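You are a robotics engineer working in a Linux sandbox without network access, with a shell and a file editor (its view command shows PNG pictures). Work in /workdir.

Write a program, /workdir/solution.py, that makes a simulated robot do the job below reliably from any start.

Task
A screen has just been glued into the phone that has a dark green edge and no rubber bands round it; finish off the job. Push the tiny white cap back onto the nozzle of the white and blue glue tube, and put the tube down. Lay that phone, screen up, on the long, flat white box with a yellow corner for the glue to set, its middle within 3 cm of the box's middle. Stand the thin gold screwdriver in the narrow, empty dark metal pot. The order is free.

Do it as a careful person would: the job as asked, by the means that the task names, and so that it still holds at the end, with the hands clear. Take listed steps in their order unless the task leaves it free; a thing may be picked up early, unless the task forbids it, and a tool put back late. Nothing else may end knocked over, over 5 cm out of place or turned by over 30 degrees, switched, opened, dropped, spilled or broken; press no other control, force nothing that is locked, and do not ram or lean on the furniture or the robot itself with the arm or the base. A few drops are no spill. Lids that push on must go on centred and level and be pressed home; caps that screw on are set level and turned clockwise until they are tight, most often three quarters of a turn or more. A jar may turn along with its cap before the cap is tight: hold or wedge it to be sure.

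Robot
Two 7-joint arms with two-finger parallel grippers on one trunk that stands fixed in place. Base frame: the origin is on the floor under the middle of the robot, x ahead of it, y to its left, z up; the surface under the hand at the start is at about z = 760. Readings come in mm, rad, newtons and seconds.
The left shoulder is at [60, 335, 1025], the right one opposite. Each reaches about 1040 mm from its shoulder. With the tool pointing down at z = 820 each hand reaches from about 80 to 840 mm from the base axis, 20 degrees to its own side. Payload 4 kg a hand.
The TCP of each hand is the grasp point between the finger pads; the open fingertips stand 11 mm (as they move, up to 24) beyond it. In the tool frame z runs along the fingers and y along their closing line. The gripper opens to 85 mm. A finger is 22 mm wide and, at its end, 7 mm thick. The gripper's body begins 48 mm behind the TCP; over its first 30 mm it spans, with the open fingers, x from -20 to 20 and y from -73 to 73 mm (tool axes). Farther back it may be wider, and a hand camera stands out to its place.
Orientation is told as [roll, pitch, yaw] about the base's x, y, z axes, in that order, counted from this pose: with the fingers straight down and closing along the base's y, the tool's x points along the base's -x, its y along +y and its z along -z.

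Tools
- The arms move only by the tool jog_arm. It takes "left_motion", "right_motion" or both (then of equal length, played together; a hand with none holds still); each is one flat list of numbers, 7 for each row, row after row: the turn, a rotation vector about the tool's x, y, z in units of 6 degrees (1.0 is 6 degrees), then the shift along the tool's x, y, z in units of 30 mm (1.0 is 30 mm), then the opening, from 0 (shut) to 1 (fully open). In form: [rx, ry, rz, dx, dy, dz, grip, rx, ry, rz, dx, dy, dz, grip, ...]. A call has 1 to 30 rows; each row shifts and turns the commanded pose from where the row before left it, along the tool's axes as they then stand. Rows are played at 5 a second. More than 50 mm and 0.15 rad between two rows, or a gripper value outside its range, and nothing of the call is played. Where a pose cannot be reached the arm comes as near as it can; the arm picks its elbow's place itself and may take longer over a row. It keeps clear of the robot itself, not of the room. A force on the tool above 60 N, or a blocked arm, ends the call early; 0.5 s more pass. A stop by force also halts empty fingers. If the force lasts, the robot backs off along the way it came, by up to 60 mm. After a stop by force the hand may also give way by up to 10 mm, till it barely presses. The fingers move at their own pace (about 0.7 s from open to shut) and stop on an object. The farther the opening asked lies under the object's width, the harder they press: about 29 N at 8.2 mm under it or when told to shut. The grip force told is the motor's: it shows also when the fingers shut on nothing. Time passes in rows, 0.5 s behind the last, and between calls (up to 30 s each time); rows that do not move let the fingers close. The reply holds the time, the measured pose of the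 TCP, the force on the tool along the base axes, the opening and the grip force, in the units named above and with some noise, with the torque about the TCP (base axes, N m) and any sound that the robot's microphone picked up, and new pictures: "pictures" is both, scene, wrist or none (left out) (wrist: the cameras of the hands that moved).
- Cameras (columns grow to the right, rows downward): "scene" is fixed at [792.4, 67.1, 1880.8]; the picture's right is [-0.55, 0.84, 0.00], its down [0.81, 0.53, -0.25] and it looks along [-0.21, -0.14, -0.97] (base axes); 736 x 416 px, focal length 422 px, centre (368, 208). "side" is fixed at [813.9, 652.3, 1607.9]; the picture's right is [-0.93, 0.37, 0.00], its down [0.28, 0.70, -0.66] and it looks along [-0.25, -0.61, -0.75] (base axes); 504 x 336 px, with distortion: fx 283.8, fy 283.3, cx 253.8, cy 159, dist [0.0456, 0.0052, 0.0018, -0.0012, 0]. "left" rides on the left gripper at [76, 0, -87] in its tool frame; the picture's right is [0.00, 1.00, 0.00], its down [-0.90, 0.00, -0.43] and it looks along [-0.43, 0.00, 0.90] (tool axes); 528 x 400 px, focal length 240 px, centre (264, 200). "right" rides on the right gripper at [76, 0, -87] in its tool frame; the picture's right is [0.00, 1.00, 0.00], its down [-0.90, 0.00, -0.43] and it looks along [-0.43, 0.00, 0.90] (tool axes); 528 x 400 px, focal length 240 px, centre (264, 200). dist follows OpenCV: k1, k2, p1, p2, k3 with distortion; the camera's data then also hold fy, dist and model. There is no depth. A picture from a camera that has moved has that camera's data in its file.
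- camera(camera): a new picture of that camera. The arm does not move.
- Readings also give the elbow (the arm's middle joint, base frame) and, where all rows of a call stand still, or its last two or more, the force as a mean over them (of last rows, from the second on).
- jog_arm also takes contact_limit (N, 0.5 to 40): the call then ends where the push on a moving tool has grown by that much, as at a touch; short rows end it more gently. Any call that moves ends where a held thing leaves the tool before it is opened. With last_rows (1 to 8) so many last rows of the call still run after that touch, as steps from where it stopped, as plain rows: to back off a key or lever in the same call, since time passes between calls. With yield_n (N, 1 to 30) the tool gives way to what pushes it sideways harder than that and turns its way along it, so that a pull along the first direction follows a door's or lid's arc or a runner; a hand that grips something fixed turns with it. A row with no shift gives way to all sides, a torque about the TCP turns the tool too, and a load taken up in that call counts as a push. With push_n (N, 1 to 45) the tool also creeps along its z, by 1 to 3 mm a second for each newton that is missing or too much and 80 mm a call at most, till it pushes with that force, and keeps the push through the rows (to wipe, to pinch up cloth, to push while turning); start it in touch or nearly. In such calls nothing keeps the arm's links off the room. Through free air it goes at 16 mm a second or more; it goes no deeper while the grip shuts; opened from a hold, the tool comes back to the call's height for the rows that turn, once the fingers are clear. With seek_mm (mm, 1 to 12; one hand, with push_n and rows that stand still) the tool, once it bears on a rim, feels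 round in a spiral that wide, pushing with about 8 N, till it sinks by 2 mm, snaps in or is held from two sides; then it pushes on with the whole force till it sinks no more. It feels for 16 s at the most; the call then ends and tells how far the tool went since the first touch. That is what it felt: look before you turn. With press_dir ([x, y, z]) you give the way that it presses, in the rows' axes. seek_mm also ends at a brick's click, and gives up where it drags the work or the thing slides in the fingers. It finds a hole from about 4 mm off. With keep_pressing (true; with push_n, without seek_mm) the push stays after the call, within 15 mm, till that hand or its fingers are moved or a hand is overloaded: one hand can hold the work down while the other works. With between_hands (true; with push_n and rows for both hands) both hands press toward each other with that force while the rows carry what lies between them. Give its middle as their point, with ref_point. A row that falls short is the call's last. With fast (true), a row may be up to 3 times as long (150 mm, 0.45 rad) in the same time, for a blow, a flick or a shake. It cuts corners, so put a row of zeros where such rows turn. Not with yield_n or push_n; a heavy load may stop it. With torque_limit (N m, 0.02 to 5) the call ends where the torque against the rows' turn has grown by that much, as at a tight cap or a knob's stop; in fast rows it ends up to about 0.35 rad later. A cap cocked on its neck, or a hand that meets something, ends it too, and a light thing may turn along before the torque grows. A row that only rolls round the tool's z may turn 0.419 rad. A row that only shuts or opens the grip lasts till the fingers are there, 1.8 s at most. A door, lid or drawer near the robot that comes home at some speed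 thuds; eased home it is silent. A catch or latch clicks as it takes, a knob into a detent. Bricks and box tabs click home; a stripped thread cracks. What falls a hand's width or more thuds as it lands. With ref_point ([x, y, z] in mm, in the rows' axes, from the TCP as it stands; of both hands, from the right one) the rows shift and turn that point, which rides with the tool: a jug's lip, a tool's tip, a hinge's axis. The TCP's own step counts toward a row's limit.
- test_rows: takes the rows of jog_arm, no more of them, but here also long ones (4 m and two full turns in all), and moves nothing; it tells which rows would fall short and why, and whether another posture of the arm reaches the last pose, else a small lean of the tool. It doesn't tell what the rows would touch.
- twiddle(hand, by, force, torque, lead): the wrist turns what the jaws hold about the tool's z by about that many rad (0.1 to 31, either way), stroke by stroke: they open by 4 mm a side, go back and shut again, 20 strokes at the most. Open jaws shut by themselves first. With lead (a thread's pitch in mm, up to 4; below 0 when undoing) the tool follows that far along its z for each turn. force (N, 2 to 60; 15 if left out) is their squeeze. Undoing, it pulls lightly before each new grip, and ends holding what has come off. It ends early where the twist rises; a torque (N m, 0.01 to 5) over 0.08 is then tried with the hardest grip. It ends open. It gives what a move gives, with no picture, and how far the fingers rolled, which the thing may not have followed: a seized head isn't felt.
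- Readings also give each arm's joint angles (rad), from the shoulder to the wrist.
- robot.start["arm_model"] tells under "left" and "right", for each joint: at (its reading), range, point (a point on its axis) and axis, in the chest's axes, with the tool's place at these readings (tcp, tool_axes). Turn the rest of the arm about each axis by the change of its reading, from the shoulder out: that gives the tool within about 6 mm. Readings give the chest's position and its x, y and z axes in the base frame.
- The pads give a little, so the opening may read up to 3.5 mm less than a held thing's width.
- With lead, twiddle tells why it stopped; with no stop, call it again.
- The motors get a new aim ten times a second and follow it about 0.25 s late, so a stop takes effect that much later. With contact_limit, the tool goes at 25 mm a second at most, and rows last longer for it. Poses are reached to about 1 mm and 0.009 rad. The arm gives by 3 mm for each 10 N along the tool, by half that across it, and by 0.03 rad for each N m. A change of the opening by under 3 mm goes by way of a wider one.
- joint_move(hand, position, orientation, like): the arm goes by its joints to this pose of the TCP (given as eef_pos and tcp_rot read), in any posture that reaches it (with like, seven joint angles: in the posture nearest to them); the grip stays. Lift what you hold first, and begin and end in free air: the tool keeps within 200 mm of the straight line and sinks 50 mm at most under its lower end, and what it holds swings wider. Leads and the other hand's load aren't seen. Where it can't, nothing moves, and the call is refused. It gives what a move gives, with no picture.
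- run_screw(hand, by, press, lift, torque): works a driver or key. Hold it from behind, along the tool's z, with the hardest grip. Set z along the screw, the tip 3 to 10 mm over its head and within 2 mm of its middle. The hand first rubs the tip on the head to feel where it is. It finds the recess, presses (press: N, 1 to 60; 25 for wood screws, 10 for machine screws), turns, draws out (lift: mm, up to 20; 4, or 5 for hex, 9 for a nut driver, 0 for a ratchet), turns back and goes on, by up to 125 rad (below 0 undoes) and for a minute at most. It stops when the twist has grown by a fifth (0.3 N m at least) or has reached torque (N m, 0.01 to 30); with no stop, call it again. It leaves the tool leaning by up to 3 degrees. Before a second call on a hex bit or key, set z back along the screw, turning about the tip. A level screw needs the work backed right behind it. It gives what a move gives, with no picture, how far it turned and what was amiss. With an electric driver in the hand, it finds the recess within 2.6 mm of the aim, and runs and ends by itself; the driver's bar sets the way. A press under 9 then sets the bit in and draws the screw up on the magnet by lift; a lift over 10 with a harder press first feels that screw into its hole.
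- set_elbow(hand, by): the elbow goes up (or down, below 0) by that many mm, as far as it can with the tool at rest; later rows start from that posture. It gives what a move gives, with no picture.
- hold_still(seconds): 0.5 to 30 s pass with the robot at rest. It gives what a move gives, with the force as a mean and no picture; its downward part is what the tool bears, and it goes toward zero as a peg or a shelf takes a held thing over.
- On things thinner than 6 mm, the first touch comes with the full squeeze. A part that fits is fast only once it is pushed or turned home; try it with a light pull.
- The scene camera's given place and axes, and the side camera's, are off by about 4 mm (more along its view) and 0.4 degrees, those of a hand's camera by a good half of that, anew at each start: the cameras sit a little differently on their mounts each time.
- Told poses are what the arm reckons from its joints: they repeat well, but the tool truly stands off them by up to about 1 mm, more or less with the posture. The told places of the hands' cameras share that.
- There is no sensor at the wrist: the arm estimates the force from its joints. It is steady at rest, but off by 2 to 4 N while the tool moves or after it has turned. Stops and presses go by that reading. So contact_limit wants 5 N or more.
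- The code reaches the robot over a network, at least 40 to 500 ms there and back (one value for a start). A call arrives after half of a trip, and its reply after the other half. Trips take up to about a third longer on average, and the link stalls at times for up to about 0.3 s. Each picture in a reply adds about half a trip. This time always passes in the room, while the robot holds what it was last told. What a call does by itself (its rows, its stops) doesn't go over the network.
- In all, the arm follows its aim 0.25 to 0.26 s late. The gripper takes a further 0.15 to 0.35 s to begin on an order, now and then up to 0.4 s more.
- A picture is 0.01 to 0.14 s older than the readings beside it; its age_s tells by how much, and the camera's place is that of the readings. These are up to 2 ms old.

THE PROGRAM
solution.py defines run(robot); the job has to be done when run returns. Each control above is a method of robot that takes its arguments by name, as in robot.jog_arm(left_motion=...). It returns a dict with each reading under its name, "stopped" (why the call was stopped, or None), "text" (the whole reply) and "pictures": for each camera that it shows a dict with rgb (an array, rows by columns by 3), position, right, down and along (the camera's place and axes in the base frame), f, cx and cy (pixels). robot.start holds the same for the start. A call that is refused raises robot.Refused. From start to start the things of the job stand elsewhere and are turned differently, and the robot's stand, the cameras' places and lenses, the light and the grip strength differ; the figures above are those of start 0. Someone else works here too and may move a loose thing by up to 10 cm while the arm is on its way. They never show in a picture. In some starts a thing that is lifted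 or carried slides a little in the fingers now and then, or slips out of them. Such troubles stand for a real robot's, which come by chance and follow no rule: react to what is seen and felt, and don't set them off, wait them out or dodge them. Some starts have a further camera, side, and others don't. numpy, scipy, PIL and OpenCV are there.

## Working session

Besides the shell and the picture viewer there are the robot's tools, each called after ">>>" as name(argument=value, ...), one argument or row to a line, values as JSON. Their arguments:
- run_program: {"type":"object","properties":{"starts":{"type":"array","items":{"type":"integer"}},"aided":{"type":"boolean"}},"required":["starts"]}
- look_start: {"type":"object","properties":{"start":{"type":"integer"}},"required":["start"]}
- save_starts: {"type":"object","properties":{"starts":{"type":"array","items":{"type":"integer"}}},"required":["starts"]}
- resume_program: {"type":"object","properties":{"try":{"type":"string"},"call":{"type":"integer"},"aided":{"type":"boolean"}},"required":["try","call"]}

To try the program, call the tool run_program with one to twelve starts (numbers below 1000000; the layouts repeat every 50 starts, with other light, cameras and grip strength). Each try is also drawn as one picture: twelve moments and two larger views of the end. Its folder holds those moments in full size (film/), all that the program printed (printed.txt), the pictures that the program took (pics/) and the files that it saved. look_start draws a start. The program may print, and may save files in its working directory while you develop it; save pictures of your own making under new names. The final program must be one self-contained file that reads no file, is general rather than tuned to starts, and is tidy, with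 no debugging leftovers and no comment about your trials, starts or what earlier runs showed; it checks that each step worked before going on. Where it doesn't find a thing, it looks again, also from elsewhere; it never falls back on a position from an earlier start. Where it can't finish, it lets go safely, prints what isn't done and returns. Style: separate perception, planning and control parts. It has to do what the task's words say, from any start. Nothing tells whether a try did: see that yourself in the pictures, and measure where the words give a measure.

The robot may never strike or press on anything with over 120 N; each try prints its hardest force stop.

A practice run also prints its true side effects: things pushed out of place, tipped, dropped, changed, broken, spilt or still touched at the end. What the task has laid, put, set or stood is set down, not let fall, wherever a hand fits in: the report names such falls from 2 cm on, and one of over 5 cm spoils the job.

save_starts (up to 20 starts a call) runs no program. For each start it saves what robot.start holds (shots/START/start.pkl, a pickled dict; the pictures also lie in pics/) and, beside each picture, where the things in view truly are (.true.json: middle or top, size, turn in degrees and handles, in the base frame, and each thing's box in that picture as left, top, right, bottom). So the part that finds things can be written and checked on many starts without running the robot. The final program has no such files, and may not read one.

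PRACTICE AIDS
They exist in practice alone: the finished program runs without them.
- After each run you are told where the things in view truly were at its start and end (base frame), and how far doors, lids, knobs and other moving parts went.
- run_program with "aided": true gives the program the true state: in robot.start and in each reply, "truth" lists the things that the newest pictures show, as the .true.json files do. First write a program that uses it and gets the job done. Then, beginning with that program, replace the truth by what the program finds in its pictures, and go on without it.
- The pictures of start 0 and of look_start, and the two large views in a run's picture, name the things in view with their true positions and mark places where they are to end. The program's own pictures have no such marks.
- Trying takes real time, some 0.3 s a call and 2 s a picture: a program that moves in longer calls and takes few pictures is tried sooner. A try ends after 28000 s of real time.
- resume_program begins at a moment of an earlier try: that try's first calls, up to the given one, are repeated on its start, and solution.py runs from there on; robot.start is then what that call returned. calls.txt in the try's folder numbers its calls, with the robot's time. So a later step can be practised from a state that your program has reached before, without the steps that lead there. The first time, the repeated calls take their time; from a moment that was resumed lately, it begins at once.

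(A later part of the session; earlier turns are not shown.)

```bash
cd /workdir; cat src/20_kin.py src/22_plan.py
```

```text
# ======================================================================================================
# Planning
# ======================================================================================================

class Kinematics:
    """Forward and inverse kinematics of one arm, for many poses at once."""

    REST = np.array([0.0, 0.8, 0.0, 1.1, 0.0, 1.2, 0.0])
    LEAST_BEND = 0.33

    def __init__(self, model, chest):
        self.at = np.array(model["at"])
        self.limits = np.array(model["range"])
        self.limits[3, 0] = self.LEAST_BEND - 0.1
        self.points = apply(chest, model["point"])
        self.axes = unit(np.array(model["axis"]) @ chest[:3, :3].T)
        tool_axes = np.array(model["tool_axes"])
        self.tool = chest @ frame(model["tcp"], axes_from(tool_axes[2], tool_axes[0]))
        self.shoulder = self.points[1]

    def forward(self, joints):
        """Tool poses, and the points and axes of the joints, for rows of joint angles."""
        moved = np.tile(np.eye(4), (len(joints), 1, 1))
        points, axes = [], []
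        for point, axis, angles in zip(self.points, self.axes, (joints - self.at).T):
            points.append(moved[:, :3, :3] @ point + moved[:, :3, 3])
            axes.append(moved[:, :3, :3] @ axis)
            step = np.tile(np.eye(4), (len(joints), 1, 1))
            step[:, :3, :3] = Rotation.from_rotvec(np.outer(angles, axis)).as_matrix()
            step[:, :3, 3] = point - step[:, :3, :3] @ point
            moved = moved @ step
        return moved @ self.tool, np.stack(points, 1), np.stack(axes, 1)

    def solve(self, targets):
        """Joint angles with the elbow up, and how far they stay from their limits (below 0: out of reach)."""
        targets = np.asarray(targets).reshape(-1, 4, 4)
        joints = np.tile(self.REST, (len(targets), 1))
        for _ in range(30):
            tool, points, axes = self.forward(joints)
            error = np.hstack([(targets[:, :3, 3] - tool[:, :3, 3]) / 300,
                               turn_vector(targets[:, :3, :3] @ tool[:, :3, :3].transpose(0, 2, 1))])
            jacobian = np.concatenate([np.cross(axes, tool[:, None, :3, 3] - points) / 300, axes], 2)
            normal = jacobian @ jacobian.transpose(0, 2, 1) + np.diag([1e-4, 1e-4, 1, 1e-4, 1e-4, 1e-4, 1e-4])
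            pull = (jacobian @ error[:, :, None])[:, :, 0]
            pull[:, 2] -= joints[:, 2]
            step = np.linalg.solve(normal, pull[:, :, None])[:, :, 0]
            step /= np.maximum(1, np.abs(step[:, :6]).max(1, keepdims=True) / 0.4)
            joints += step
            joints[:, :6] = np.clip(joints[:, :6], *self.limits[:6].T)
            joints[:, 6] = wrap(joints[:, 6])
        margin = np.minimum(joints - self.limits[:, 0], self.limits[:, 1] - joints).min(1) - 0.1
        margin[np.linalg.norm(error, axis=1) > 0.004] = -1
        return joints, margin

    def yaw_between(self, start, end):
        """The turn about the vertical that the tool makes when the joints go straight from start to end."""
        tool = self.forward(np.linspace(start, end, 25))[0][:, :3, :3]
        return turn_vector(tool[1:] @ tool[:-1].transpose(0, 2, 1))[:, 2].sum()


def straight_path(start, end, yaw_hint=0.0):
    """Poses along a straight line, turning about the vertical in the sense that is nearest to the hint."""
    _, _, qz, qw = Rotation.from_matrix(end[:3, :3] @ start[:3, :3].T).as_quat()
    yaw = yaw_hint + wrap(2 * np.arctan2(qz, qw) - yaw_hint)
    lean = turn_vector(turn(Z, -yaw) @ end[:3, :3] @ start[:3, :3].T)
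    way = end[:3, 3] - start[:3, 3]
    count = 1 + int(max(np.linalg.norm(way) / 30, np.hypot(yaw, np.linalg.norm(lean)) / 0.13))
    return [frame(start[:3, 3] + way * s, turn(Z, yaw * s) @ Rotation.from_rotvec(lean * s).as_matrix() @ start[:3, :3])
            for s in np.linspace(0, 1, count + 1)]


def timed(path, step):
    """The path as runs of up to 30 rows, each of which speeds up and slows down gently."""
    gaps = np.array([pose_gap(a, b) for a, b in zip(path, path[1:])])
    progress = np.concatenate([[0], np.cumsum(np.maximum(gaps[:, 0] / step, gaps[:, 1] / 0.13) + 1e-6)])
    turning = Slerp(progress, Rotation.from_matrix(np.array(path)[:, :3, :3]))
    bounds = np.linspace(0, progress[-1], 2 + int(progress[-1] / 25))
    runs = []
    for first, last in zip(bounds, bounds[1:]):
        count = int(np.ceil(last - first + min(3, 2 * np.sqrt(last - first))))
        speeds = np.minimum(np.minimum(np.arange(count), np.arange(count)[::-1]) + 1, 4)
        stations = np.minimum(first + (last - first) * np.cumsum([*speeds, 0]) / speeds.sum(), last)
        places = np.column_stack([np.interp(stations, progress, row) for row in np.array(path)[:, :3, 3].T])
        runs.append([frame(*pose) for pose in zip(places, turning(stations).as_matrix())])
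    return runs


@functools.lru_cache(maxsize=64)
def hand_points(gap):
    """Points that fill the finger pads, and points that fill the rest of the hand."""
    clouds = []
    for part in hand_parts(gap):
        for axis in range(3):
            near, far = part.take(0, axis), part.take(1, axis)
            count = 2 + int(np.linalg.norm(far - near, axis=-1).max() / (6 if len(clouds) < 2 else 16))
            part = np.linspace(near, far, count, axis=axis)
        clouds.append(part.reshape(-1, 3))
    return np.vstack(clouds[:2]), np.vstack(clouds[2:])


def leaning(yaw, lean):
    """The tool pointing down and leaning towards this heading, with its camera on that side."""
    return axes_from(heading(yaw) * np.sin(lean) - Z * np.cos(lean), heading(yaw))


def pinch_pose(spot, yaw, lean, width, lowest):
    """The tool pose whose pads hold the spot squarely, with the fingertips ending at the height lowest."""
    rotation, slope = leaning(yaw, lean), max(abs(lean), 1e-3)
    depth = spot[2] - lowest
    towards = np.sign(lean) if lean else 1.0
    middle = (min(22 * np.cos(slope), depth / np.tan(slope)) - depth * np.tan(slope)) / 2
    corner = spot - heading(yaw) * towards * middle - Z * depth
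    return frame(corner - rotation @ [-11 * towards, 0, finger_reach(width)], rotation)


@dataclass
class Grip:
    """How a kind of thing is held: its width there, the range of gaps that mean it is held, the opening to come
    with, and the fingertips' height over its support."""
    width: float
    least: float
    most: float
    opening: float
    floor: float


# Thin things are taken with the fingertips aimed this far up, so that they surely rest on the bench.
TOUCH_DOWN = -2.3
GRIPS = {"tube": Grip(35, 15, 45, 56, 2.0), "cap": Grip(10.5, 4, 14, 30, 3.0),
         "driver": Grip(7, 2.5, 12, 26, TOUCH_DOWN), "phone": Grip(74, 60, 79, 85, -0.3)}
HOVER = 60.0


@dataclass
class Grasp:
    side: str
    tool: np.ndarray
    thing: Thing
    cost: float

    def tool_for(self, thing_pose):
        return thing_pose @ np.linalg.inv(self.thing.pose) @ self.tool

    def load(self, thing, tool):
        """The thing in the tool frame after the fingers, really standing at tool, have centred and squared it."""
        pose = np.linalg.inv(self.tool) @ self.thing.pose
        pose[[0, 2], 3] = apply(np.linalg.inv(tool), thing.centre)[[0, 2]]
        return thing.at(pose)


@dataclass
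class Push:
    side: str
    start: np.ndarray
    way: np.ndarray
    outcome: Thing


class Planner:
    """Chooses grasps, places and paths that the arms reach and that keep clear of what is on the bench."""

    REACH = 715.0
    HAND_LENGTH = 309.5
    SIDE_LIMIT = 650.0

    def __init__(self, kinematics, bench):
        self.kinematics, self.bench = kinematics, bench

    def clearance(self, tool, gap, ignore=(), load=None, side_limit=SIDE_LIMIT):
        """The least distance from the hand, and from points that it carries, to the things around."""
        pads, body = (apply(tool, cloud) for cloud in hand_points(gap))
        points = np.vstack([pads, body] + ([] if load is None else [apply(tool, load)]))
        if np.abs(points[:, 1]).max() > side_limit:
            return -np.inf
        return min(self.bench.distance(points, ignore), 2 * (body[:, 2].min() - BENCH_Z - TOUCH_DOWN))

    def costs(self, side, tools, gap, ignore=(), rise=HOVER, least=5.0):
        """What each tool pose costs, coming down on it from this much higher; infinite where it can't be taken."""
        tools = np.array(tools)
        raised = tools.copy()
        raised[:, 2, 3] += rise
        joints, margin = self.kinematics[side].solve(np.concatenate([tools, raised]))
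        margin = np.minimum(margin, 2.75 - np.abs(joints[:, 6])).reshape(2, -1).min(0)
        crossing = -OUTWARD[side] * np.stack([tools[:, 1, 3], tools[:, 1, 3] - self.HAND_LENGTH * tools[:, 1, 2]])
        costs = np.full(len(tools), np.inf)
        for k in np.flatnonzero((margin > 0) & (crossing[0] < 290) & (crossing[1] < 270)):
            room = min(self.clearance(shifted(tools[k], Z * up), gap, ignore) for up in (0, 30))
            if room > least:
                costs[k] = 2 * max(0, 0.3 - margin[k]) + max(0, 20 - room) / 12 + max(0, crossing[:, k].max()) / 500
        return costs

    def within_reach(self, side, tool):
        """The pose, drawn level towards the shoulder as far as is needed to reach it."""
        arm = tool[:3, 3] - tool[:3, 2] * self.HAND_LENGTH - self.kinematics[side].shoulder
        excess = np.linalg.norm(arm[:2]) - np.sqrt(max(self.REACH ** 2 - arm[2] ** 2, 0))
        return shifted(tool, -unit(arm * [1, 1, 0]) * max(excess, 0))

    def overhead(self, side, tool):
        """The pose, raised well over everything on the bench."""
        return self.within_reach(side, shifted(tool, Z * max(0, BENCH_Z + 230 - tool[2, 3])))

    @staticmethod
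    def parking(side):
        return frame([440, OUTWARD[side] * 430, BENCH_Z + 240], leaning(0, 0.2))

    def route(self, side, start, joints, end, gap, load=None, ignore=()):
        """The lowest clear path between two poses that keeps the wrist within its range, or None."""
        kinematics = self.kinematics[side]
        hint = kinematics.yaw_between(joints, kinematics.solve(end)[0][0])
        cloud = np.vstack([*hand_points(gap)] + ([] if load is None else [load]))
        level = straight_path(start, end, hint)
        far = pose_gap(start, end)[0] > 60 or pose_gap(start, end)[1] > 0.3
        floor = BENCH_Z + (25 if load is not None or not far else 115)
        for lift in range(0, 161, 20):
            lows = np.array([apply(pose, cloud)[:, 2].min() for pose in level])
            path = [self.within_reach(side, shifted(pose, Z * max(0, floor + lift - low)))
                    for pose, low in zip(level, lows)]
            *rooms, first, last = (self.clearance(pose, gap, ignore, load, self.SIDE_LIMIT + 30)
                                   for pose in path + [start, end])
            if min(rooms) > (25 if far else min(15, first - 1, last - 1)):
                return path + [end]
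        return None

    def grasps(self, thing, sides, along, yaws, leans, liked_lean):
        """The grasps of a thing at a spot along its length, best first. Leans are in degrees."""
        grip = GRIPS[thing.name]
        spot = thing.centre + thing.axis * along
        support = thing.corners()[:, 2].min() if thing.name == "phone" else BENCH_Z
        choices = list(itertools.product(yaws, leans))
        lowest = support + (TOUCH_DOWN if thing.name == "cap" and not thing.upright else grip.floor)
        tools = [pinch_pose(spot, yaw, np.radians(lean), grip.width, lowest) for yaw, lean in choices]
        ignore = [thing.name] + (["box"] if support > BENCH_Z + 5 else [])
        found = [Grasp(side, tool, thing, cost + abs(lean - liked_lean) / 60)
                 for side in sides
                 for tool, (_, lean), cost in zip(tools, choices, self.costs(side, tools, grip.opening, ignore, least=3))
                 if cost < np.inf]
        return sorted(found, key=lambda grasp: grasp.cost)

    def middle_grasps(self, thing):
        """Any grasp across a thing, as near to its middle as there is room for."""
        yaws = thing.yaw + np.radians(range(0, 360, 45 if thing.upright else 180))
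        for along in {"tube": (10, 25, -8), "driver": (-12, 6, -36), "phone": (0, 22, -22), "cap": (0,)}[thing.name]:
            grasps = self.grasps(thing, SIDES, along, yaws, range(-15, 51, 5), 0)
            if grasps:
                return grasps
        return []

    def tube_grasp(self, tube):
        """A grasp for the left hand that leaves the nozzle free and in its camera's view, or None."""
        return next(iter(self.grasps(tube, ["left"], 10, [tube.yaw + np.pi], range(0, 41, 5), 15)), None)

    def cap_grasp(self, cap):
        """A grasp for the right hand that leaves the mouth free, or None."""
        if cap.upright:
            grasps = self.grasps(cap, ["right"], 0, np.radians(range(0, 360, 15)), range(0, 31, 5), -30)
        else:
            grasps = self.grasps(cap, ["right"], 0, [cap.yaw], range(30, 51, 5), 50)
        return next(iter(grasps), None)

    def driver_grasps(self, driver):
        """Grasps at the handle's end, with the tip in the camera's view."""
        return self.grasps(driver, SIDES, -36, [driver.yaw], range(20, 51, 5), 30)

    def placement(self, grasp, targets, ignore=(), rise=HOVER):
        """The best of the (thing's pose, cost) targets for this grasp, as (cost, thing's pose)."""
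        tools = [grasp.tool_for(pose) for pose, _ in targets]
        costs = self.costs(grasp.side, tools, GRIPS[grasp.thing.name].opening, [grasp.thing.name, *ignore], rise)
        costs += [cost for _, cost in targets]
        return costs.min(), targets[costs.argmin()][0]

    def transfer(self, grasps, place):
        """The grasp that is best both for picking and for the placement that place(grasp) finds, or None."""
        totals = [grasp.cost + place(grasp)[0] for grasp in grasps]
        return grasps[int(np.argmin(totals))] if totals and min(totals) < np.inf else None

    def into_pot(self, grasp):
        pot = self.bench["pot"]
        targets = [(Thing.standing("driver", pot.centre, yaw, BENCH_Z + POT_FLOOR).pose, 0.0)
                   for yaw in np.radians(range(0, 360, 12))]
        return self.placement(grasp, targets, ["pot"], rise=95)

    def onto_box(self, grasp):
        box = self.bench["box"]
        targets = [(Thing.lying("phone", box.centre, box.yaw + off, BENCH_Z + box.size[2]).pose,
                    1.5 * abs(wrap(off, np.pi))) for off in np.radians(range(0, 360, 6))]
        return self.placement(grasp, targets, ["box"], rise=45)

    def driver_grasp(self, driver):
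        return self.transfer(self.driver_grasps(driver), self.into_pot)

    def phone_grasp(self, phone):
        return self.transfer(self.middle_grasps(phone), self.onto_box)

    def meeting(self, tube_grasp, cap_grasp):
        """Where the tube is held out and how the cap comes onto it, as the poses of the two when joined.

        The left hand can wait there while the right hand takes the cap.
        """
        best, least = None, np.inf
        spins = np.radians(range(-180, 180, 15))
        for dx, y, height, rise in itertools.product((110, 60, 160), (-10, 50, -70, 120, -140, 190), (85, 130),
                                                     np.radians([30, 45, 15])):
            nozzle = np.array([0, -np.cos(rise), np.sin(rise)])
            mouth = np.array([self.bench.near_edge + dx, y, BENCH_Z + height])
            tube = frame(mouth - nozzle * SIZES["tube"][0] / 2, turn(Z, -np.pi / 2) @ turn(Y, -rise))
            left = tube_grasp.tool_for(tube)
            cost = (abs(dx - 110) + abs(y + 10) + height - 85) / 200 + abs(rise - np.radians(30))
            if cost >= least or self.bench.distance(tube_grasp.thing.at(tube).points(), ["tube", "cap"]) < 12:
                continue
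            if min(hands_apart(left, shifted(cap_grasp.tool, Z * up), mouth) for up in (0, HOVER)) < 40:
                continue
            cost += self.costs("left", [left], GRIPS["tube"].opening, ["tube", "cap"], rise=20, least=20)[0]
            if cost >= least:
                continue
            caps = [cap_seat(tube) @ frame([0, 0, 0], turn(X, spin)) for spin in spins]
            rights = [cap_grasp.tool_for(cap) for cap in caps]
            costs = sum(self.costs("right", [shifted(tool, nozzle * back) for tool in rights], GRIPS["cap"].opening,
                                   ["tube", "cap"], rise=20, least=15) for back in (0, 60))
            costs += [cost + 1 - tool[0, 0] for tool in rights]
            for k in np.argsort(costs):
                if costs[k] < least and hands_apart(left, rights[k]) > 12:
                    best, least = (tube, caps[k]), costs[k]
        if best is None:
            raise Trouble("there is no place for the two hands to meet")
        return best

    @staticmethod
    def cap_tool(tube, cap_grasp, back, offset=(0, 0)):
        """The tool pose that holds the cap's mouth in line with the nozzle, this far before its seat."""
        cap = cap_grasp.thing
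        rotation = axes_from(-tube.axis, cap.pose[:3, 1]) @ axes_from(X, Y).T
        centre = apply(tube.pose, [(tube.size[0] + cap.size[0]) / 2 + back, *offset])
        return cap_grasp.tool_for(frame(centre, rotation))

    def free_places(self, thing, yaws, near):
        """The thing as it would rest on free places of the bench, those near this point first."""
        spots = [(self.bench.near_edge + depth, y) for depth in range(70, 221, 30) for y in range(-420, 421, 30)]
        spots.sort(key=lambda spot: np.linalg.norm(spot - near[:2]))
        places = (thing.resting(spot, yaw) for spot, yaw in itertools.product(spots, yaws))
        return (place for place in places if self.bench.has_room(place, 22))

    def relocation(self, thing, suits):
        """A grasp and a free place on the bench from which the thing can be taken as suits(thing) demands."""
        grasps = self.middle_grasps(thing)
        near = 0.7 * np.array([self.bench.near_edge + 110, 0, BENCH_Z]) + 0.3 * thing.centre
        yaws = np.radians([0] if thing.upright else [45, 0, 90, 135, 180, 225, 270, 315])
        for goal in itertools.islice(self.free_places(thing, yaws, near), 200 if grasps else 0):
            if suits(goal):
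                grasp = self.transfer(grasps, lambda grasp: self.placement(grasp, [(goal.pose, 0.0)]))
                if grasp:
                    return grasp, goal
        return None

    def unblocking(self, thing):
        """The relocation of a neighbour that keeps the hands from this thing, or None."""
        for name in sorted(GRIPS.keys() & self.bench.things.keys() - {thing.name}):
            neighbour = self.bench[name]
            if neighbour.distance(thing.points()).min() < 70:
                others = {key: other for key, other in self.bench.things.items() if key != name}
                freed = Planner(self.kinematics, replace(self.bench, things=others))
                if freed.middle_grasps(thing) or freed.push(thing, freed.middle_grasps):
                    relocation = self.relocation(neighbour, lambda goal: thing.distance(goal.points()).min() > 110)
                    if relocation:
                        return relocation
        return None

    def near_home(self, grasp, home):
        """The best placement of a thing on, or just beside, the place where it used to rest."""
        targets = []
        for dx, dy, off in itertools.product((0, -18, 18), (0, -18, 18), (0, -0.2, 0.2)):
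            place = home.resting(home.centre + [dx, dy, 0], home.yaw + off)
            if self.bench.distance(place.points(), [home.name]) > 8:
                targets.append((place.pose, np.hypot(dx, dy) / 30 + 2 * abs(off)))
        return self.placement(grasp, targets) if targets else (np.inf, None)

    def anywhere(self, grasp, origin):
        """A pose in which a held thing can be put down: where it came from, or else on a free place nearby."""
        cost, pose = self.near_home(grasp, origin)
        places = self.free_places(origin, origin.yaw + np.radians([0, 45, -45, 90, -90]), grasp.thing.centre)
        while cost == np.inf:
            targets = [(place.pose, k / 20) for k, place in enumerate(itertools.islice(places, 20))]
            if not targets:
                return origin.pose
            cost, pose = self.placement(grasp, targets)
        return pose

    def push(self, thing, suits):
        """A pull on the far side of a lying thing, with shut fingers, after which it suits or is at least nearer."""
        across = thing.pose[:3, 1] * -np.sign(thing.pose[0, 1])
        length, width, height = thing.size
        fallback = None
        for distance, share in itertools.product((25, 40, 55, 70, 90, 110), (0.7, -0.7, 0.4, -0.4, 0.0)):
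            touch = thing.centre + heading(thing.yaw) * share * length / 2 - across * width / 2
            sweep = slide(thing, touch, across * distance)
            if not all(self.bench.has_room(stage, 6, margin=0) for stage in sweep):
                continue
            done = suits(sweep[-1]) and suits(sweep[-2])
            if not done and fallback and sweep[-1].centre[0] >= fallback.outcome.centre[0]:
                continue
            push = self.push_from(touch, across, distance, sweep[-1])
            if push and done:
                return push
            fallback = push or fallback
        return fallback

    def push_from(self, touch, across, distance, outcome):
        yaw, run_up = np.arctan2(-across[1], -across[0]), 12.0
        choices = list(itertools.product(np.radians([0, 15, -15, 30, -30]), np.radians(range(0, 51, 5))))
        tools = []
        for off, lean in choices:
            rotation = leaning(yaw + off, lean)
            corner = touch - across * (run_up + 6 * np.tan(lean) + 7 * abs(np.sin(off)))
            tools.append(frame([*corner[:2], BENCH_Z + 2] - rotation @ [-11, 0, finger_reach(0)], rotation))
        way = across * (distance + run_up)
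        best, least = None, np.inf
        for side in SIDES:
            costs = (self.costs(side, tools, 0, [outcome.name]) + [abs(off) + lean for off, lean in choices]
                     + self.costs(side, [shifted(tool, way) for tool in tools], 0, [outcome.name]))
            if costs.min() < least:
                best, least = Push(side, tools[costs.argmin()], way, outcome), costs.min()
        return best


def cap_seat(tube_pose):
    """The pose of the cap when it sits on the tube."""
    return tube_pose @ frame([(SIZES["tube"][0] + SIZES["cap"][0]) / 2, 0, 0], turn(Z, np.pi))


def hands_apart(left, right, *left_load):
    """The least distance between the hand that holds the tube and the hand that is open for the cap."""
    clouds = [apply(tool, np.vstack(hand_points(gap)))
              for tool, gap in ((left, GRIPS["tube"].width), (right, GRIPS["cap"].opening))]
    return spatial.cKDTree(np.vstack([clouds[0], *left_load])).query(clouds[1])[0].min()


def slide(thing, touch, way):
    """The stages that a flat thing passes when one point of it is pushed along the bench."""
    steps = int(np.linalg.norm(way) / 8) + 1
    gyration = (0.38 * np.hypot(*thing.size[:2])) ** 2
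    grabbed = apply(np.linalg.inv(thing.pose), touch)
    stages = [thing]
    for _ in range(steps):
        now = stages[-1]
        lever = now.pose[:3, :3] @ grabbed
        sideways = np.array([-lever[1], lever[0]])
        shift = np.linalg.solve(np.eye(2) + np.outer(sideways, sideways) / gyration, way[:2] / steps)
        stages.append(Thing.lying(thing.name, now.centre[:2] + shift, now.yaw + sideways @ shift / gyration))
    return stages
```

```bash
cd /workdir; cat src/30_control.py src/40_job.py
```

```text
# ======================================================================================================
# Control
# ======================================================================================================

class Hand:
    """One arm with its gripper. It keeps track of the commanded pose, from which the robot counts its rows."""

    def __init__(self, rig, side):
        self.rig, self.side = rig, side
        self.aim = self.pose
        self.opening = FULL_GAP
        self.load = None

    def reading(self, name):
        return self.rig.readings[f"{self.side}_{name}"]

    @property
    def pose(self):
        rotation = Rotation.from_euler("xyz", self.reading("tcp_rot")).as_matrix() @ TOOL_DOWN
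        return frame(self.reading("eef_pos"), rotation)

    @property
    def gap(self):
        return self.reading("finger_gap")

    @property
    def joints(self):
        return np.array(self.reading("joint angles"))

    @property
    def held(self):
        """The thing in the fingers, in the base frame."""
        return self.load.at(self.pose @ self.load.pose)

    @held.setter
    def held(self, thing):
        self.load = thing.at(np.linalg.inv(self.pose) @ thing.pose)

    @property
    def grasp(self):
        return Grasp(self.side, self.pose, self.held, 0.0)

    def is_at(self, pose, within):
        distance, angle = pose_gap(self.pose, pose)
        return distance < within and angle < within / 100

    def play(self, poses, **options):
        """Plays one run of rows. Returns whether it went on to its end."""
        rows = []
        for before, after in zip([self.aim] + poses, poses):
            step = np.linalg.inv(before) @ after
            rows += [*turn_vector(step[:3, :3]) / np.radians(6), *step[:3, 3] / 30, self.opening / FULL_GAP]
        reply = self.rig.call("jog_arm", pictures="none", **{f"{self.side}_motion": np.array(rows).tolist()}, **options)
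        if not reply["stopped"] and not self.is_at(poses[-1], 2.5):
            self.rig.call("hold_still", seconds=0.5)
        ended = not reply["stopped"] and ("contact_limit" in options or self.is_at(poses[-1], 8))
        self.aim = poses[-1] if ended else self.pose
        self.rig.check_loads()
        return ended

    def follow(self, path, step=40.0):
        """Follows a path through free air, where any standing error shows how the commanded pose really lies."""
        if not all(self.play(run) for run in timed([self.aim] + path, step)):
            return False
        self.aim = between(self.aim, self.pose, 0.3 if self.is_at(self.aim, 1.5) else 0.8)
        return True

    def move(self, target, step=25.0):
        for _ in range(2):
            if not self.follow([target], step):
                raise Trouble(f"the {self.side} arm was held up")
            if self.is_at(target, 1.5):
                return

    def feel(self, target, limit=8.0):
        """Moves slowly until the target is reached or something is touched. Returns whether it touched."""
        return not all(self.play(run, contact_limit=limit) for run in timed([self.aim, target], 8.0))

    def set_opening(self, gap):
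        self.opening = gap
        self.play([self.aim] * 3)

    def release(self):
        opening, self.load = GRIPS[self.load.name].opening, None
        self.set_opening(opening)

    def change_posture(self, target):
        """Goes to a pose by the joints, ending with the elbow up. Returns whether there was a way."""
        angles = Rotation.from_matrix(target[:3, :3] @ TOOL_DOWN).as_euler("xyz")
        joints = self.rig.kinematics[self.side].solve(target)[0][0]
        try:
            self.rig.call("joint_move", hand=self.side, position=target[:3, 3].tolist(),
                          orientation=angles.tolist(), like=joints.tolist())
        except self.rig.robot.Refused:
            return False
        self.aim = self.pose
        self.rig.check_loads()
        return True


class Rig:
    """The link to the robot, with its latest readings."""

    def __init__(self, robot):
        self.robot, self.readings, self.sounds = robot, dict(robot.start), []
        chest = frame(robot.start["chest position"], np.array(robot.start["chest axes"]).T)
        self.kinematics = {side: Kinematics(robot.start["arm_model"][side], chest) for side in SIDES}
        self.hands = {side: Hand(self, side) for side in SIDES}

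    def call(self, control, **arguments):
        reply = getattr(self.robot, control)(**arguments)
        self.readings.update(reply)
        self.sounds += re.findall(r"\w+", str(reply.get("heard", "")))
        if reply.get("stopped"):
            for hand in self.hands.values():
                hand.aim = hand.pose
        return reply

    def check_loads(self):
        for hand in self.hands.values():
            if hand.load and hand.gap < GRIPS[hand.load.name].least:
                thing, hand.load = hand.held, None
                raise Slip(thing)

    def picture(self, camera):
        return self.call("camera", camera=camera)["pictures"][camera]


# ======================================================================================================
# The job
# ======================================================================================================

class Worker:
    """Looks, travels, picks and puts, and keeps the knowledge of the bench up to date while it does."""

    # Where a hand's camera is taken to look over the bench: y on its own side, and the tool's lean in degrees.
    VIEWPOINTS = ((130, 25.5), (265, 42), (400, 25.5))
    # Each new survey is made from somewhere else.
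    SURVEY_SHIFTS = ((0, 0, 0), (45, -60, -45), (-10, 55, -25), (70, 20, -70))

    def __init__(self, robot):
        self.rig = Rig(robot)
        self.hands = self.rig.hands
        self.bench = Bench()
        self.planner = Planner(self.rig.kinematics, self.bench)
        self.eyes = Eyes(self.bench)
        self.survey_shifts = itertools.cycle(self.SURVEY_SHIFTS)
        self.origins = {}

    def look(self, camera):
        hands = {side: (hand.pose, hand.gap) for side, hand in self.hands.items()}
        return self.eyes.view(camera, self.rig.picture(camera), hands)

    def survey(self):
        """Looks over the whole bench, again and again while something is missing."""
        for _ in range(3):
            shift, views = np.array(next(self.survey_shifts)), [self.look("scene")]
            self.eyes.find_near_edge(views)
            for side, hand in self.hands.items():
                for y, lean in self.VIEWPOINTS:
                    rotation = leaning(0, np.radians(lean))
                    camera = (shift + [self.bench.near_edge + 40, y, BENCH_Z + 345]) * [1, OUTWARD[side], 1]
                    self.travel(hand, frame(camera - rotation @ CAMERA_MOUNT, rotation))
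                    views.append(self.look(side))
                self.park(hand)
            self.eyes.survey(views)
            if not self.bench.missing:
                return

    def check(self, name, hand):
        """The thing as the hand's camera now sees it."""
        thing = self.eyes.find_again(self.bench[name], [self.look(hand.side)])
        if thing is None:
            raise Trouble(f"the {name} is not where it was")
        self.bench.things[name] = thing
        return thing

    def regard_load(self, hand):
        """Finds out how the held thing now sits in the fingers."""
        hand.held = self.eyes.find_held(hand.held, hand.pose, [self.look(hand.side)])

    def travel(self, hand, target, ignore=()):
        load = hand.load.points() if hand.load else None
        gap = hand.gap if hand.load else max(hand.gap, hand.opening)
        for _ in range(2):
            path = self.planner.route(hand.side, hand.aim, hand.joints, target, gap, load, ignore)
            if path is None:
                raise Trouble(f"the {hand.side} hand has no clear way")
            if hand.follow(path):
                return
            if self.rig.readings["stopped"]:
                break
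            hand.follow([self.planner.overhead(hand.side, hand.aim)])
            hand.change_posture(self.planner.overhead(hand.side, target))
        raise Trouble(f"the {hand.side} arm was held up")

    def park(self, hand):
        target = self.planner.parking(hand.side)
        if not hand.is_at(target, 10):
            self.travel(hand, target)
        if hand.opening < FULL_GAP:
            hand.set_opening(FULL_GAP)
        if abs(hand.joints[2]) > 0.6:
            hand.change_posture(target)

    def hand_for(self, side, opening):
        """The hand of this side, with the other one out of its way unless that is holding something."""
        for other in self.hands.values():
            if other.side != side and not other.load:
                self.park(other)
        self.hands[side].opening = opening
        return self.hands[side]

    def pick(self, grasp):
        name, grip = grasp.thing.name, GRIPS[grasp.thing.name]
        hand = self.hand_for(grasp.side, grip.opening)
        self.travel(hand, shifted(grasp.tool, Z * HOVER))
        hand.move(shifted(grasp.tool_for(self.check(name, hand).pose), Z * 25))
        thing = self.check(name, hand)
        tool = grasp.tool_for(thing.pose)
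        hand.feel(tool)
        if not hand.is_at(tool, 5):
            raise Trouble(f"the fingers did not get down beside the {name}")
        hand.set_opening(0)
        if not grip.least < hand.gap < grip.most:
            hand.set_opening(grip.opening)
            raise Trouble(f"the fingers did not close on the {name}")
        hand.load = grasp.load(thing, hand.pose)
        self.origins[name] = self.bench.things.pop(name)
        hand.move(shifted(hand.aim, Z * 35), step=12)
        return hand

    def put(self, hand, pose, ignore=()):
        self.travel(hand, shifted(hand.grasp.tool_for(pose), Z * 28), ignore)
        self.lower(hand, pose)

    def lower(self, hand, pose):
        """Feels down until the held thing rests in this pose, lets go of it and rises."""
        thing, tool = hand.held.at(pose), hand.grasp.tool_for(pose)
        hand.feel(shifted(tool, -Z * 1.5), limit=7)
        if not hand.is_at(tool, 18):
            raise Trouble(f"something is in the way of the {thing.name}")
        hand.release()
        self.bench.things[thing.name] = thing
        hand.move(shifted(hand.aim, Z * HOVER))

    def grasp_for(self, name, plan):
        """What plan(thing) finds, once the thing has been moved or drawn to where it finds something."""
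        planner = self.planner
        for _ in range(6):
            thing = self.bench[name]
            if grasp := plan(thing):
                return grasp
            relocation = planner.relocation(thing, plan)
            if not relocation and (push := planner.push(thing, plan if name == "phone" else planner.middle_grasps)):
                self.draw_near(push)
            elif relocation := relocation or planner.unblocking(thing):
                self.put(self.pick(relocation[0]), relocation[1].pose)
            else:
                break
        raise Trouble(f"the {name} is out of reach")

    def draw_near(self, push):
        name, hand = push.outcome.name, self.hand_for(push.side, 0)
        self.travel(hand, shifted(push.start, Z * 25))
        hand.feel(push.start)
        if not hand.is_at(push.start, 4):
            raise Trouble(f"the fingers did not get down behind the {name}")
        hand.feel(shifted(push.start, push.way), limit=20)
        hand.move(shifted(hand.aim, -unit(push.way) * 4))
        hand.move(shifted(hand.aim, Z * HOVER))
        self.park(hand)
        self.survey()

    def recover(self, trouble):
        """Sets down whatever is held, away from where something has fallen, and parks both hands."""
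        for _ in range(4):
            if isinstance(trouble, Slip):
                self.bench.clutter.append(Thing("fallen", frame([*trouble.thing.centre[:2], BENCH_Z]), (180, 180, 24)))
            try:
                for hand in sorted(self.hands.values(), key=lambda hand: (bool(hand.load), hand.side == "left")):
                    if hand.load:
                        self.put(hand, self.planner.anywhere(hand.grasp, self.origins[hand.load.name]))
                    self.park(hand)
                return
            except Trouble as next_trouble:
                trouble = next_trouble
                for hand in self.hands.values():
                    hand.follow([self.planner.within_reach(hand.side, shifted(hand.aim, Z * 20))])


class Job(Worker):
    """The steps of the job, each with the test that tells whether it is done."""

    TRIES = 6
    # Where the cap is tried, across the nozzle, when it does not go on at once.
    CAP_SEARCH = ((0, 0), (0, 0), (0, 4.5), (0, -4.5), (4.5, 0), (-4.5, 0))

    def __init__(self, robot):
        super().__init__(robot)
        self.tube_home = None

    def cap_tube(self):
        planner, left, right = self.planner, self.hands["left"], self.hands["right"]
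        self.grasp_for("cap", planner.cap_grasp)
        self.pick(self.grasp_for("tube", planner.tube_grasp))
        cap_grasp = planner.cap_grasp(self.bench["cap"])
        tube, cap = planner.meeting(left.grasp, cap_grasp)
        self.travel(left, left.grasp.tool_for(tube))
        self.pick(cap_grasp)
        self.join(left, right, cap)
        self.bench.capped = self.eyes.cap_is_on(left.held, [self.look("left")])
        self.park(right)
        self.put(left, planner.anywhere(left.grasp, self.tube_home))

    def join(self, left, right, seat):
        """Pushes the cap onto the nozzle and lets go of it once it holds."""
        over_bench, rest = right.aim, left.aim
        for offset in self.CAP_SEARCH:
            if not right.is_at(over_bench, 5):
                self.travel(right, over_bench)
            self.regard_load(right)
            self.travel(right, shifted(right.grasp.tool_for(seat), -seat[:3, 0] * 60))
            self.regard_load(left)
            axis, start = left.held.axis, self.planner.cap_tool(left.held, right.grasp, 17, offset)
            try:
                right.move(shifted(start, axis * 15))
                right.move(start)
                self.rig.sounds.clear()
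                if right.feel(shifted(start, -axis * 58), limit=17) and self.holds(left, right, axis):
                    right.release()
                    return
            finally:
                right.follow([shifted(start, axis * 40)], step=12)
            left.move(rest)
        raise Trouble("the cap would not snap onto the nozzle")

    def holds(self, left, right, axis):
        """Whether the tube comes along with a light pull on the cap."""
        left_before, right_before = left.pose, right.aim
        right.feel(shifted(right_before, axis * 5), limit=20)
        came = (left.pose - left_before)[:3, 3] @ axis
        right.feel(right_before, limit=20)
        return "pop" not in self.rig.sounds and came > (1.0 if "snap" in self.rig.sounds else 3.0)

    def stand_driver(self):
        hand = self.pick(self.grasp_for("driver", self.planner.driver_grasp))
        cost, pose = self.planner.into_pot(hand.grasp)
        if cost == np.inf:
            raise Trouble("the pot is out of reach")
        self.travel(hand, shifted(hand.grasp.tool_for(pose), Z * 95))
        for height in (80, None):
            pose[:2, 3] = self.check("pot", hand).centre[:2]
            self.regard_load(hand)
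            if height:
                hand.move(shifted(hand.grasp.tool_for(pose), Z * height))
        tool = hand.grasp.tool_for(pose)
        hand.move(shifted(tool, Z * 80))
        hand.feel(shifted(tool, -Z * 4), limit=6)
        if not hand.is_at(tool, 15):
            raise Trouble("the screwdriver did not go down into the pot")
        self.check("pot", hand)
        hand.release()
        hand.move(shifted(hand.aim, Z * 25 - hand.aim[:3, 2] * 35), step=12)
        self.bench.potted = self.eyes.driver_is_in(self.bench["pot"], [self.look(hand.side)])
        hand.move(shifted(hand.aim, Z * 40))

    def lay_phone(self):
        hand = self.pick(self.grasp_for("phone", self.planner.phone_grasp))
        cost, pose = self.planner.onto_box(hand.grasp)
        if cost == np.inf:
            raise Trouble("the box is out of reach")
        self.travel(hand, shifted(hand.grasp.tool_for(pose), Z * 28), ["box"])
        hand.move(shifted(hand.grasp.tool_for(pose), Z * 12))
        self.regard_load(hand)
        pose[:2, 3] = self.check("box", hand).centre[:2]
        self.lower(hand, pose)

    def return_tube(self):
        def place(grasp):
            return self.planner.near_home(grasp, self.tube_home)

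        hand = self.pick(self.grasp_for("tube", lambda tube: self.planner.transfer(self.planner.middle_grasps(tube), place)))
        self.put(hand, self.planner.anywhere(hand.grasp, self.tube_home))

    def phone_is_on_box(self):
        phone, box = (self.bench.things.get(name) for name in ("phone", "box"))
        return bool(phone and box) and np.linalg.norm(phone.centre - box.centre - Z * 13) < 22

    def tube_is_home(self):
        tube, home = self.bench.things.get("tube"), self.tube_home
        return not (tube and home) or (np.linalg.norm(tube.centre - home.centre) < 38 and tube.axis @ home.axis > 0.93)

    def run(self):
        steps = {"the cap is not on the tube": (lambda: self.bench.capped, self.cap_tube),
                 "the screwdriver is not in the pot": (lambda: self.bench.potted, self.stand_driver),
                 "the phone is not on the box": (self.phone_is_on_box, self.lay_phone),
                 "the tube is not back in its place": (self.tube_is_home, self.return_tube)}
        tries = dict.fromkeys(steps, 0)
        for hand in self.hands.values():
            if not hand.change_posture(self.planner.parking(hand.side)):
                self.park(hand)
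        for _ in range(self.TRIES * len(steps)):
            try:
                self.survey()
                self.tube_home = self.tube_home or self.bench.things.get("tube")
                pending = [fault for fault, (done, _) in steps.items() if not done() and tries[fault] < self.TRIES]
                if not pending:
                    break
                for fault in sorted(pending, key=lambda fault: tries[fault] // 3):
                    tries[fault] += 1
                    steps[fault][1]()
                for hand in self.hands.values():
                    self.park(hand)
            except Trouble as trouble:
                print(f"Trying again: {trouble}.")
                self.recover(trouble)
        faults = [fault for fault, (done, _) in steps.items() if not done()]
        print("Not done: " + "; ".join(faults) + "." if faults else "The job is done.")


def run(robot):
    Job(robot).run()
```

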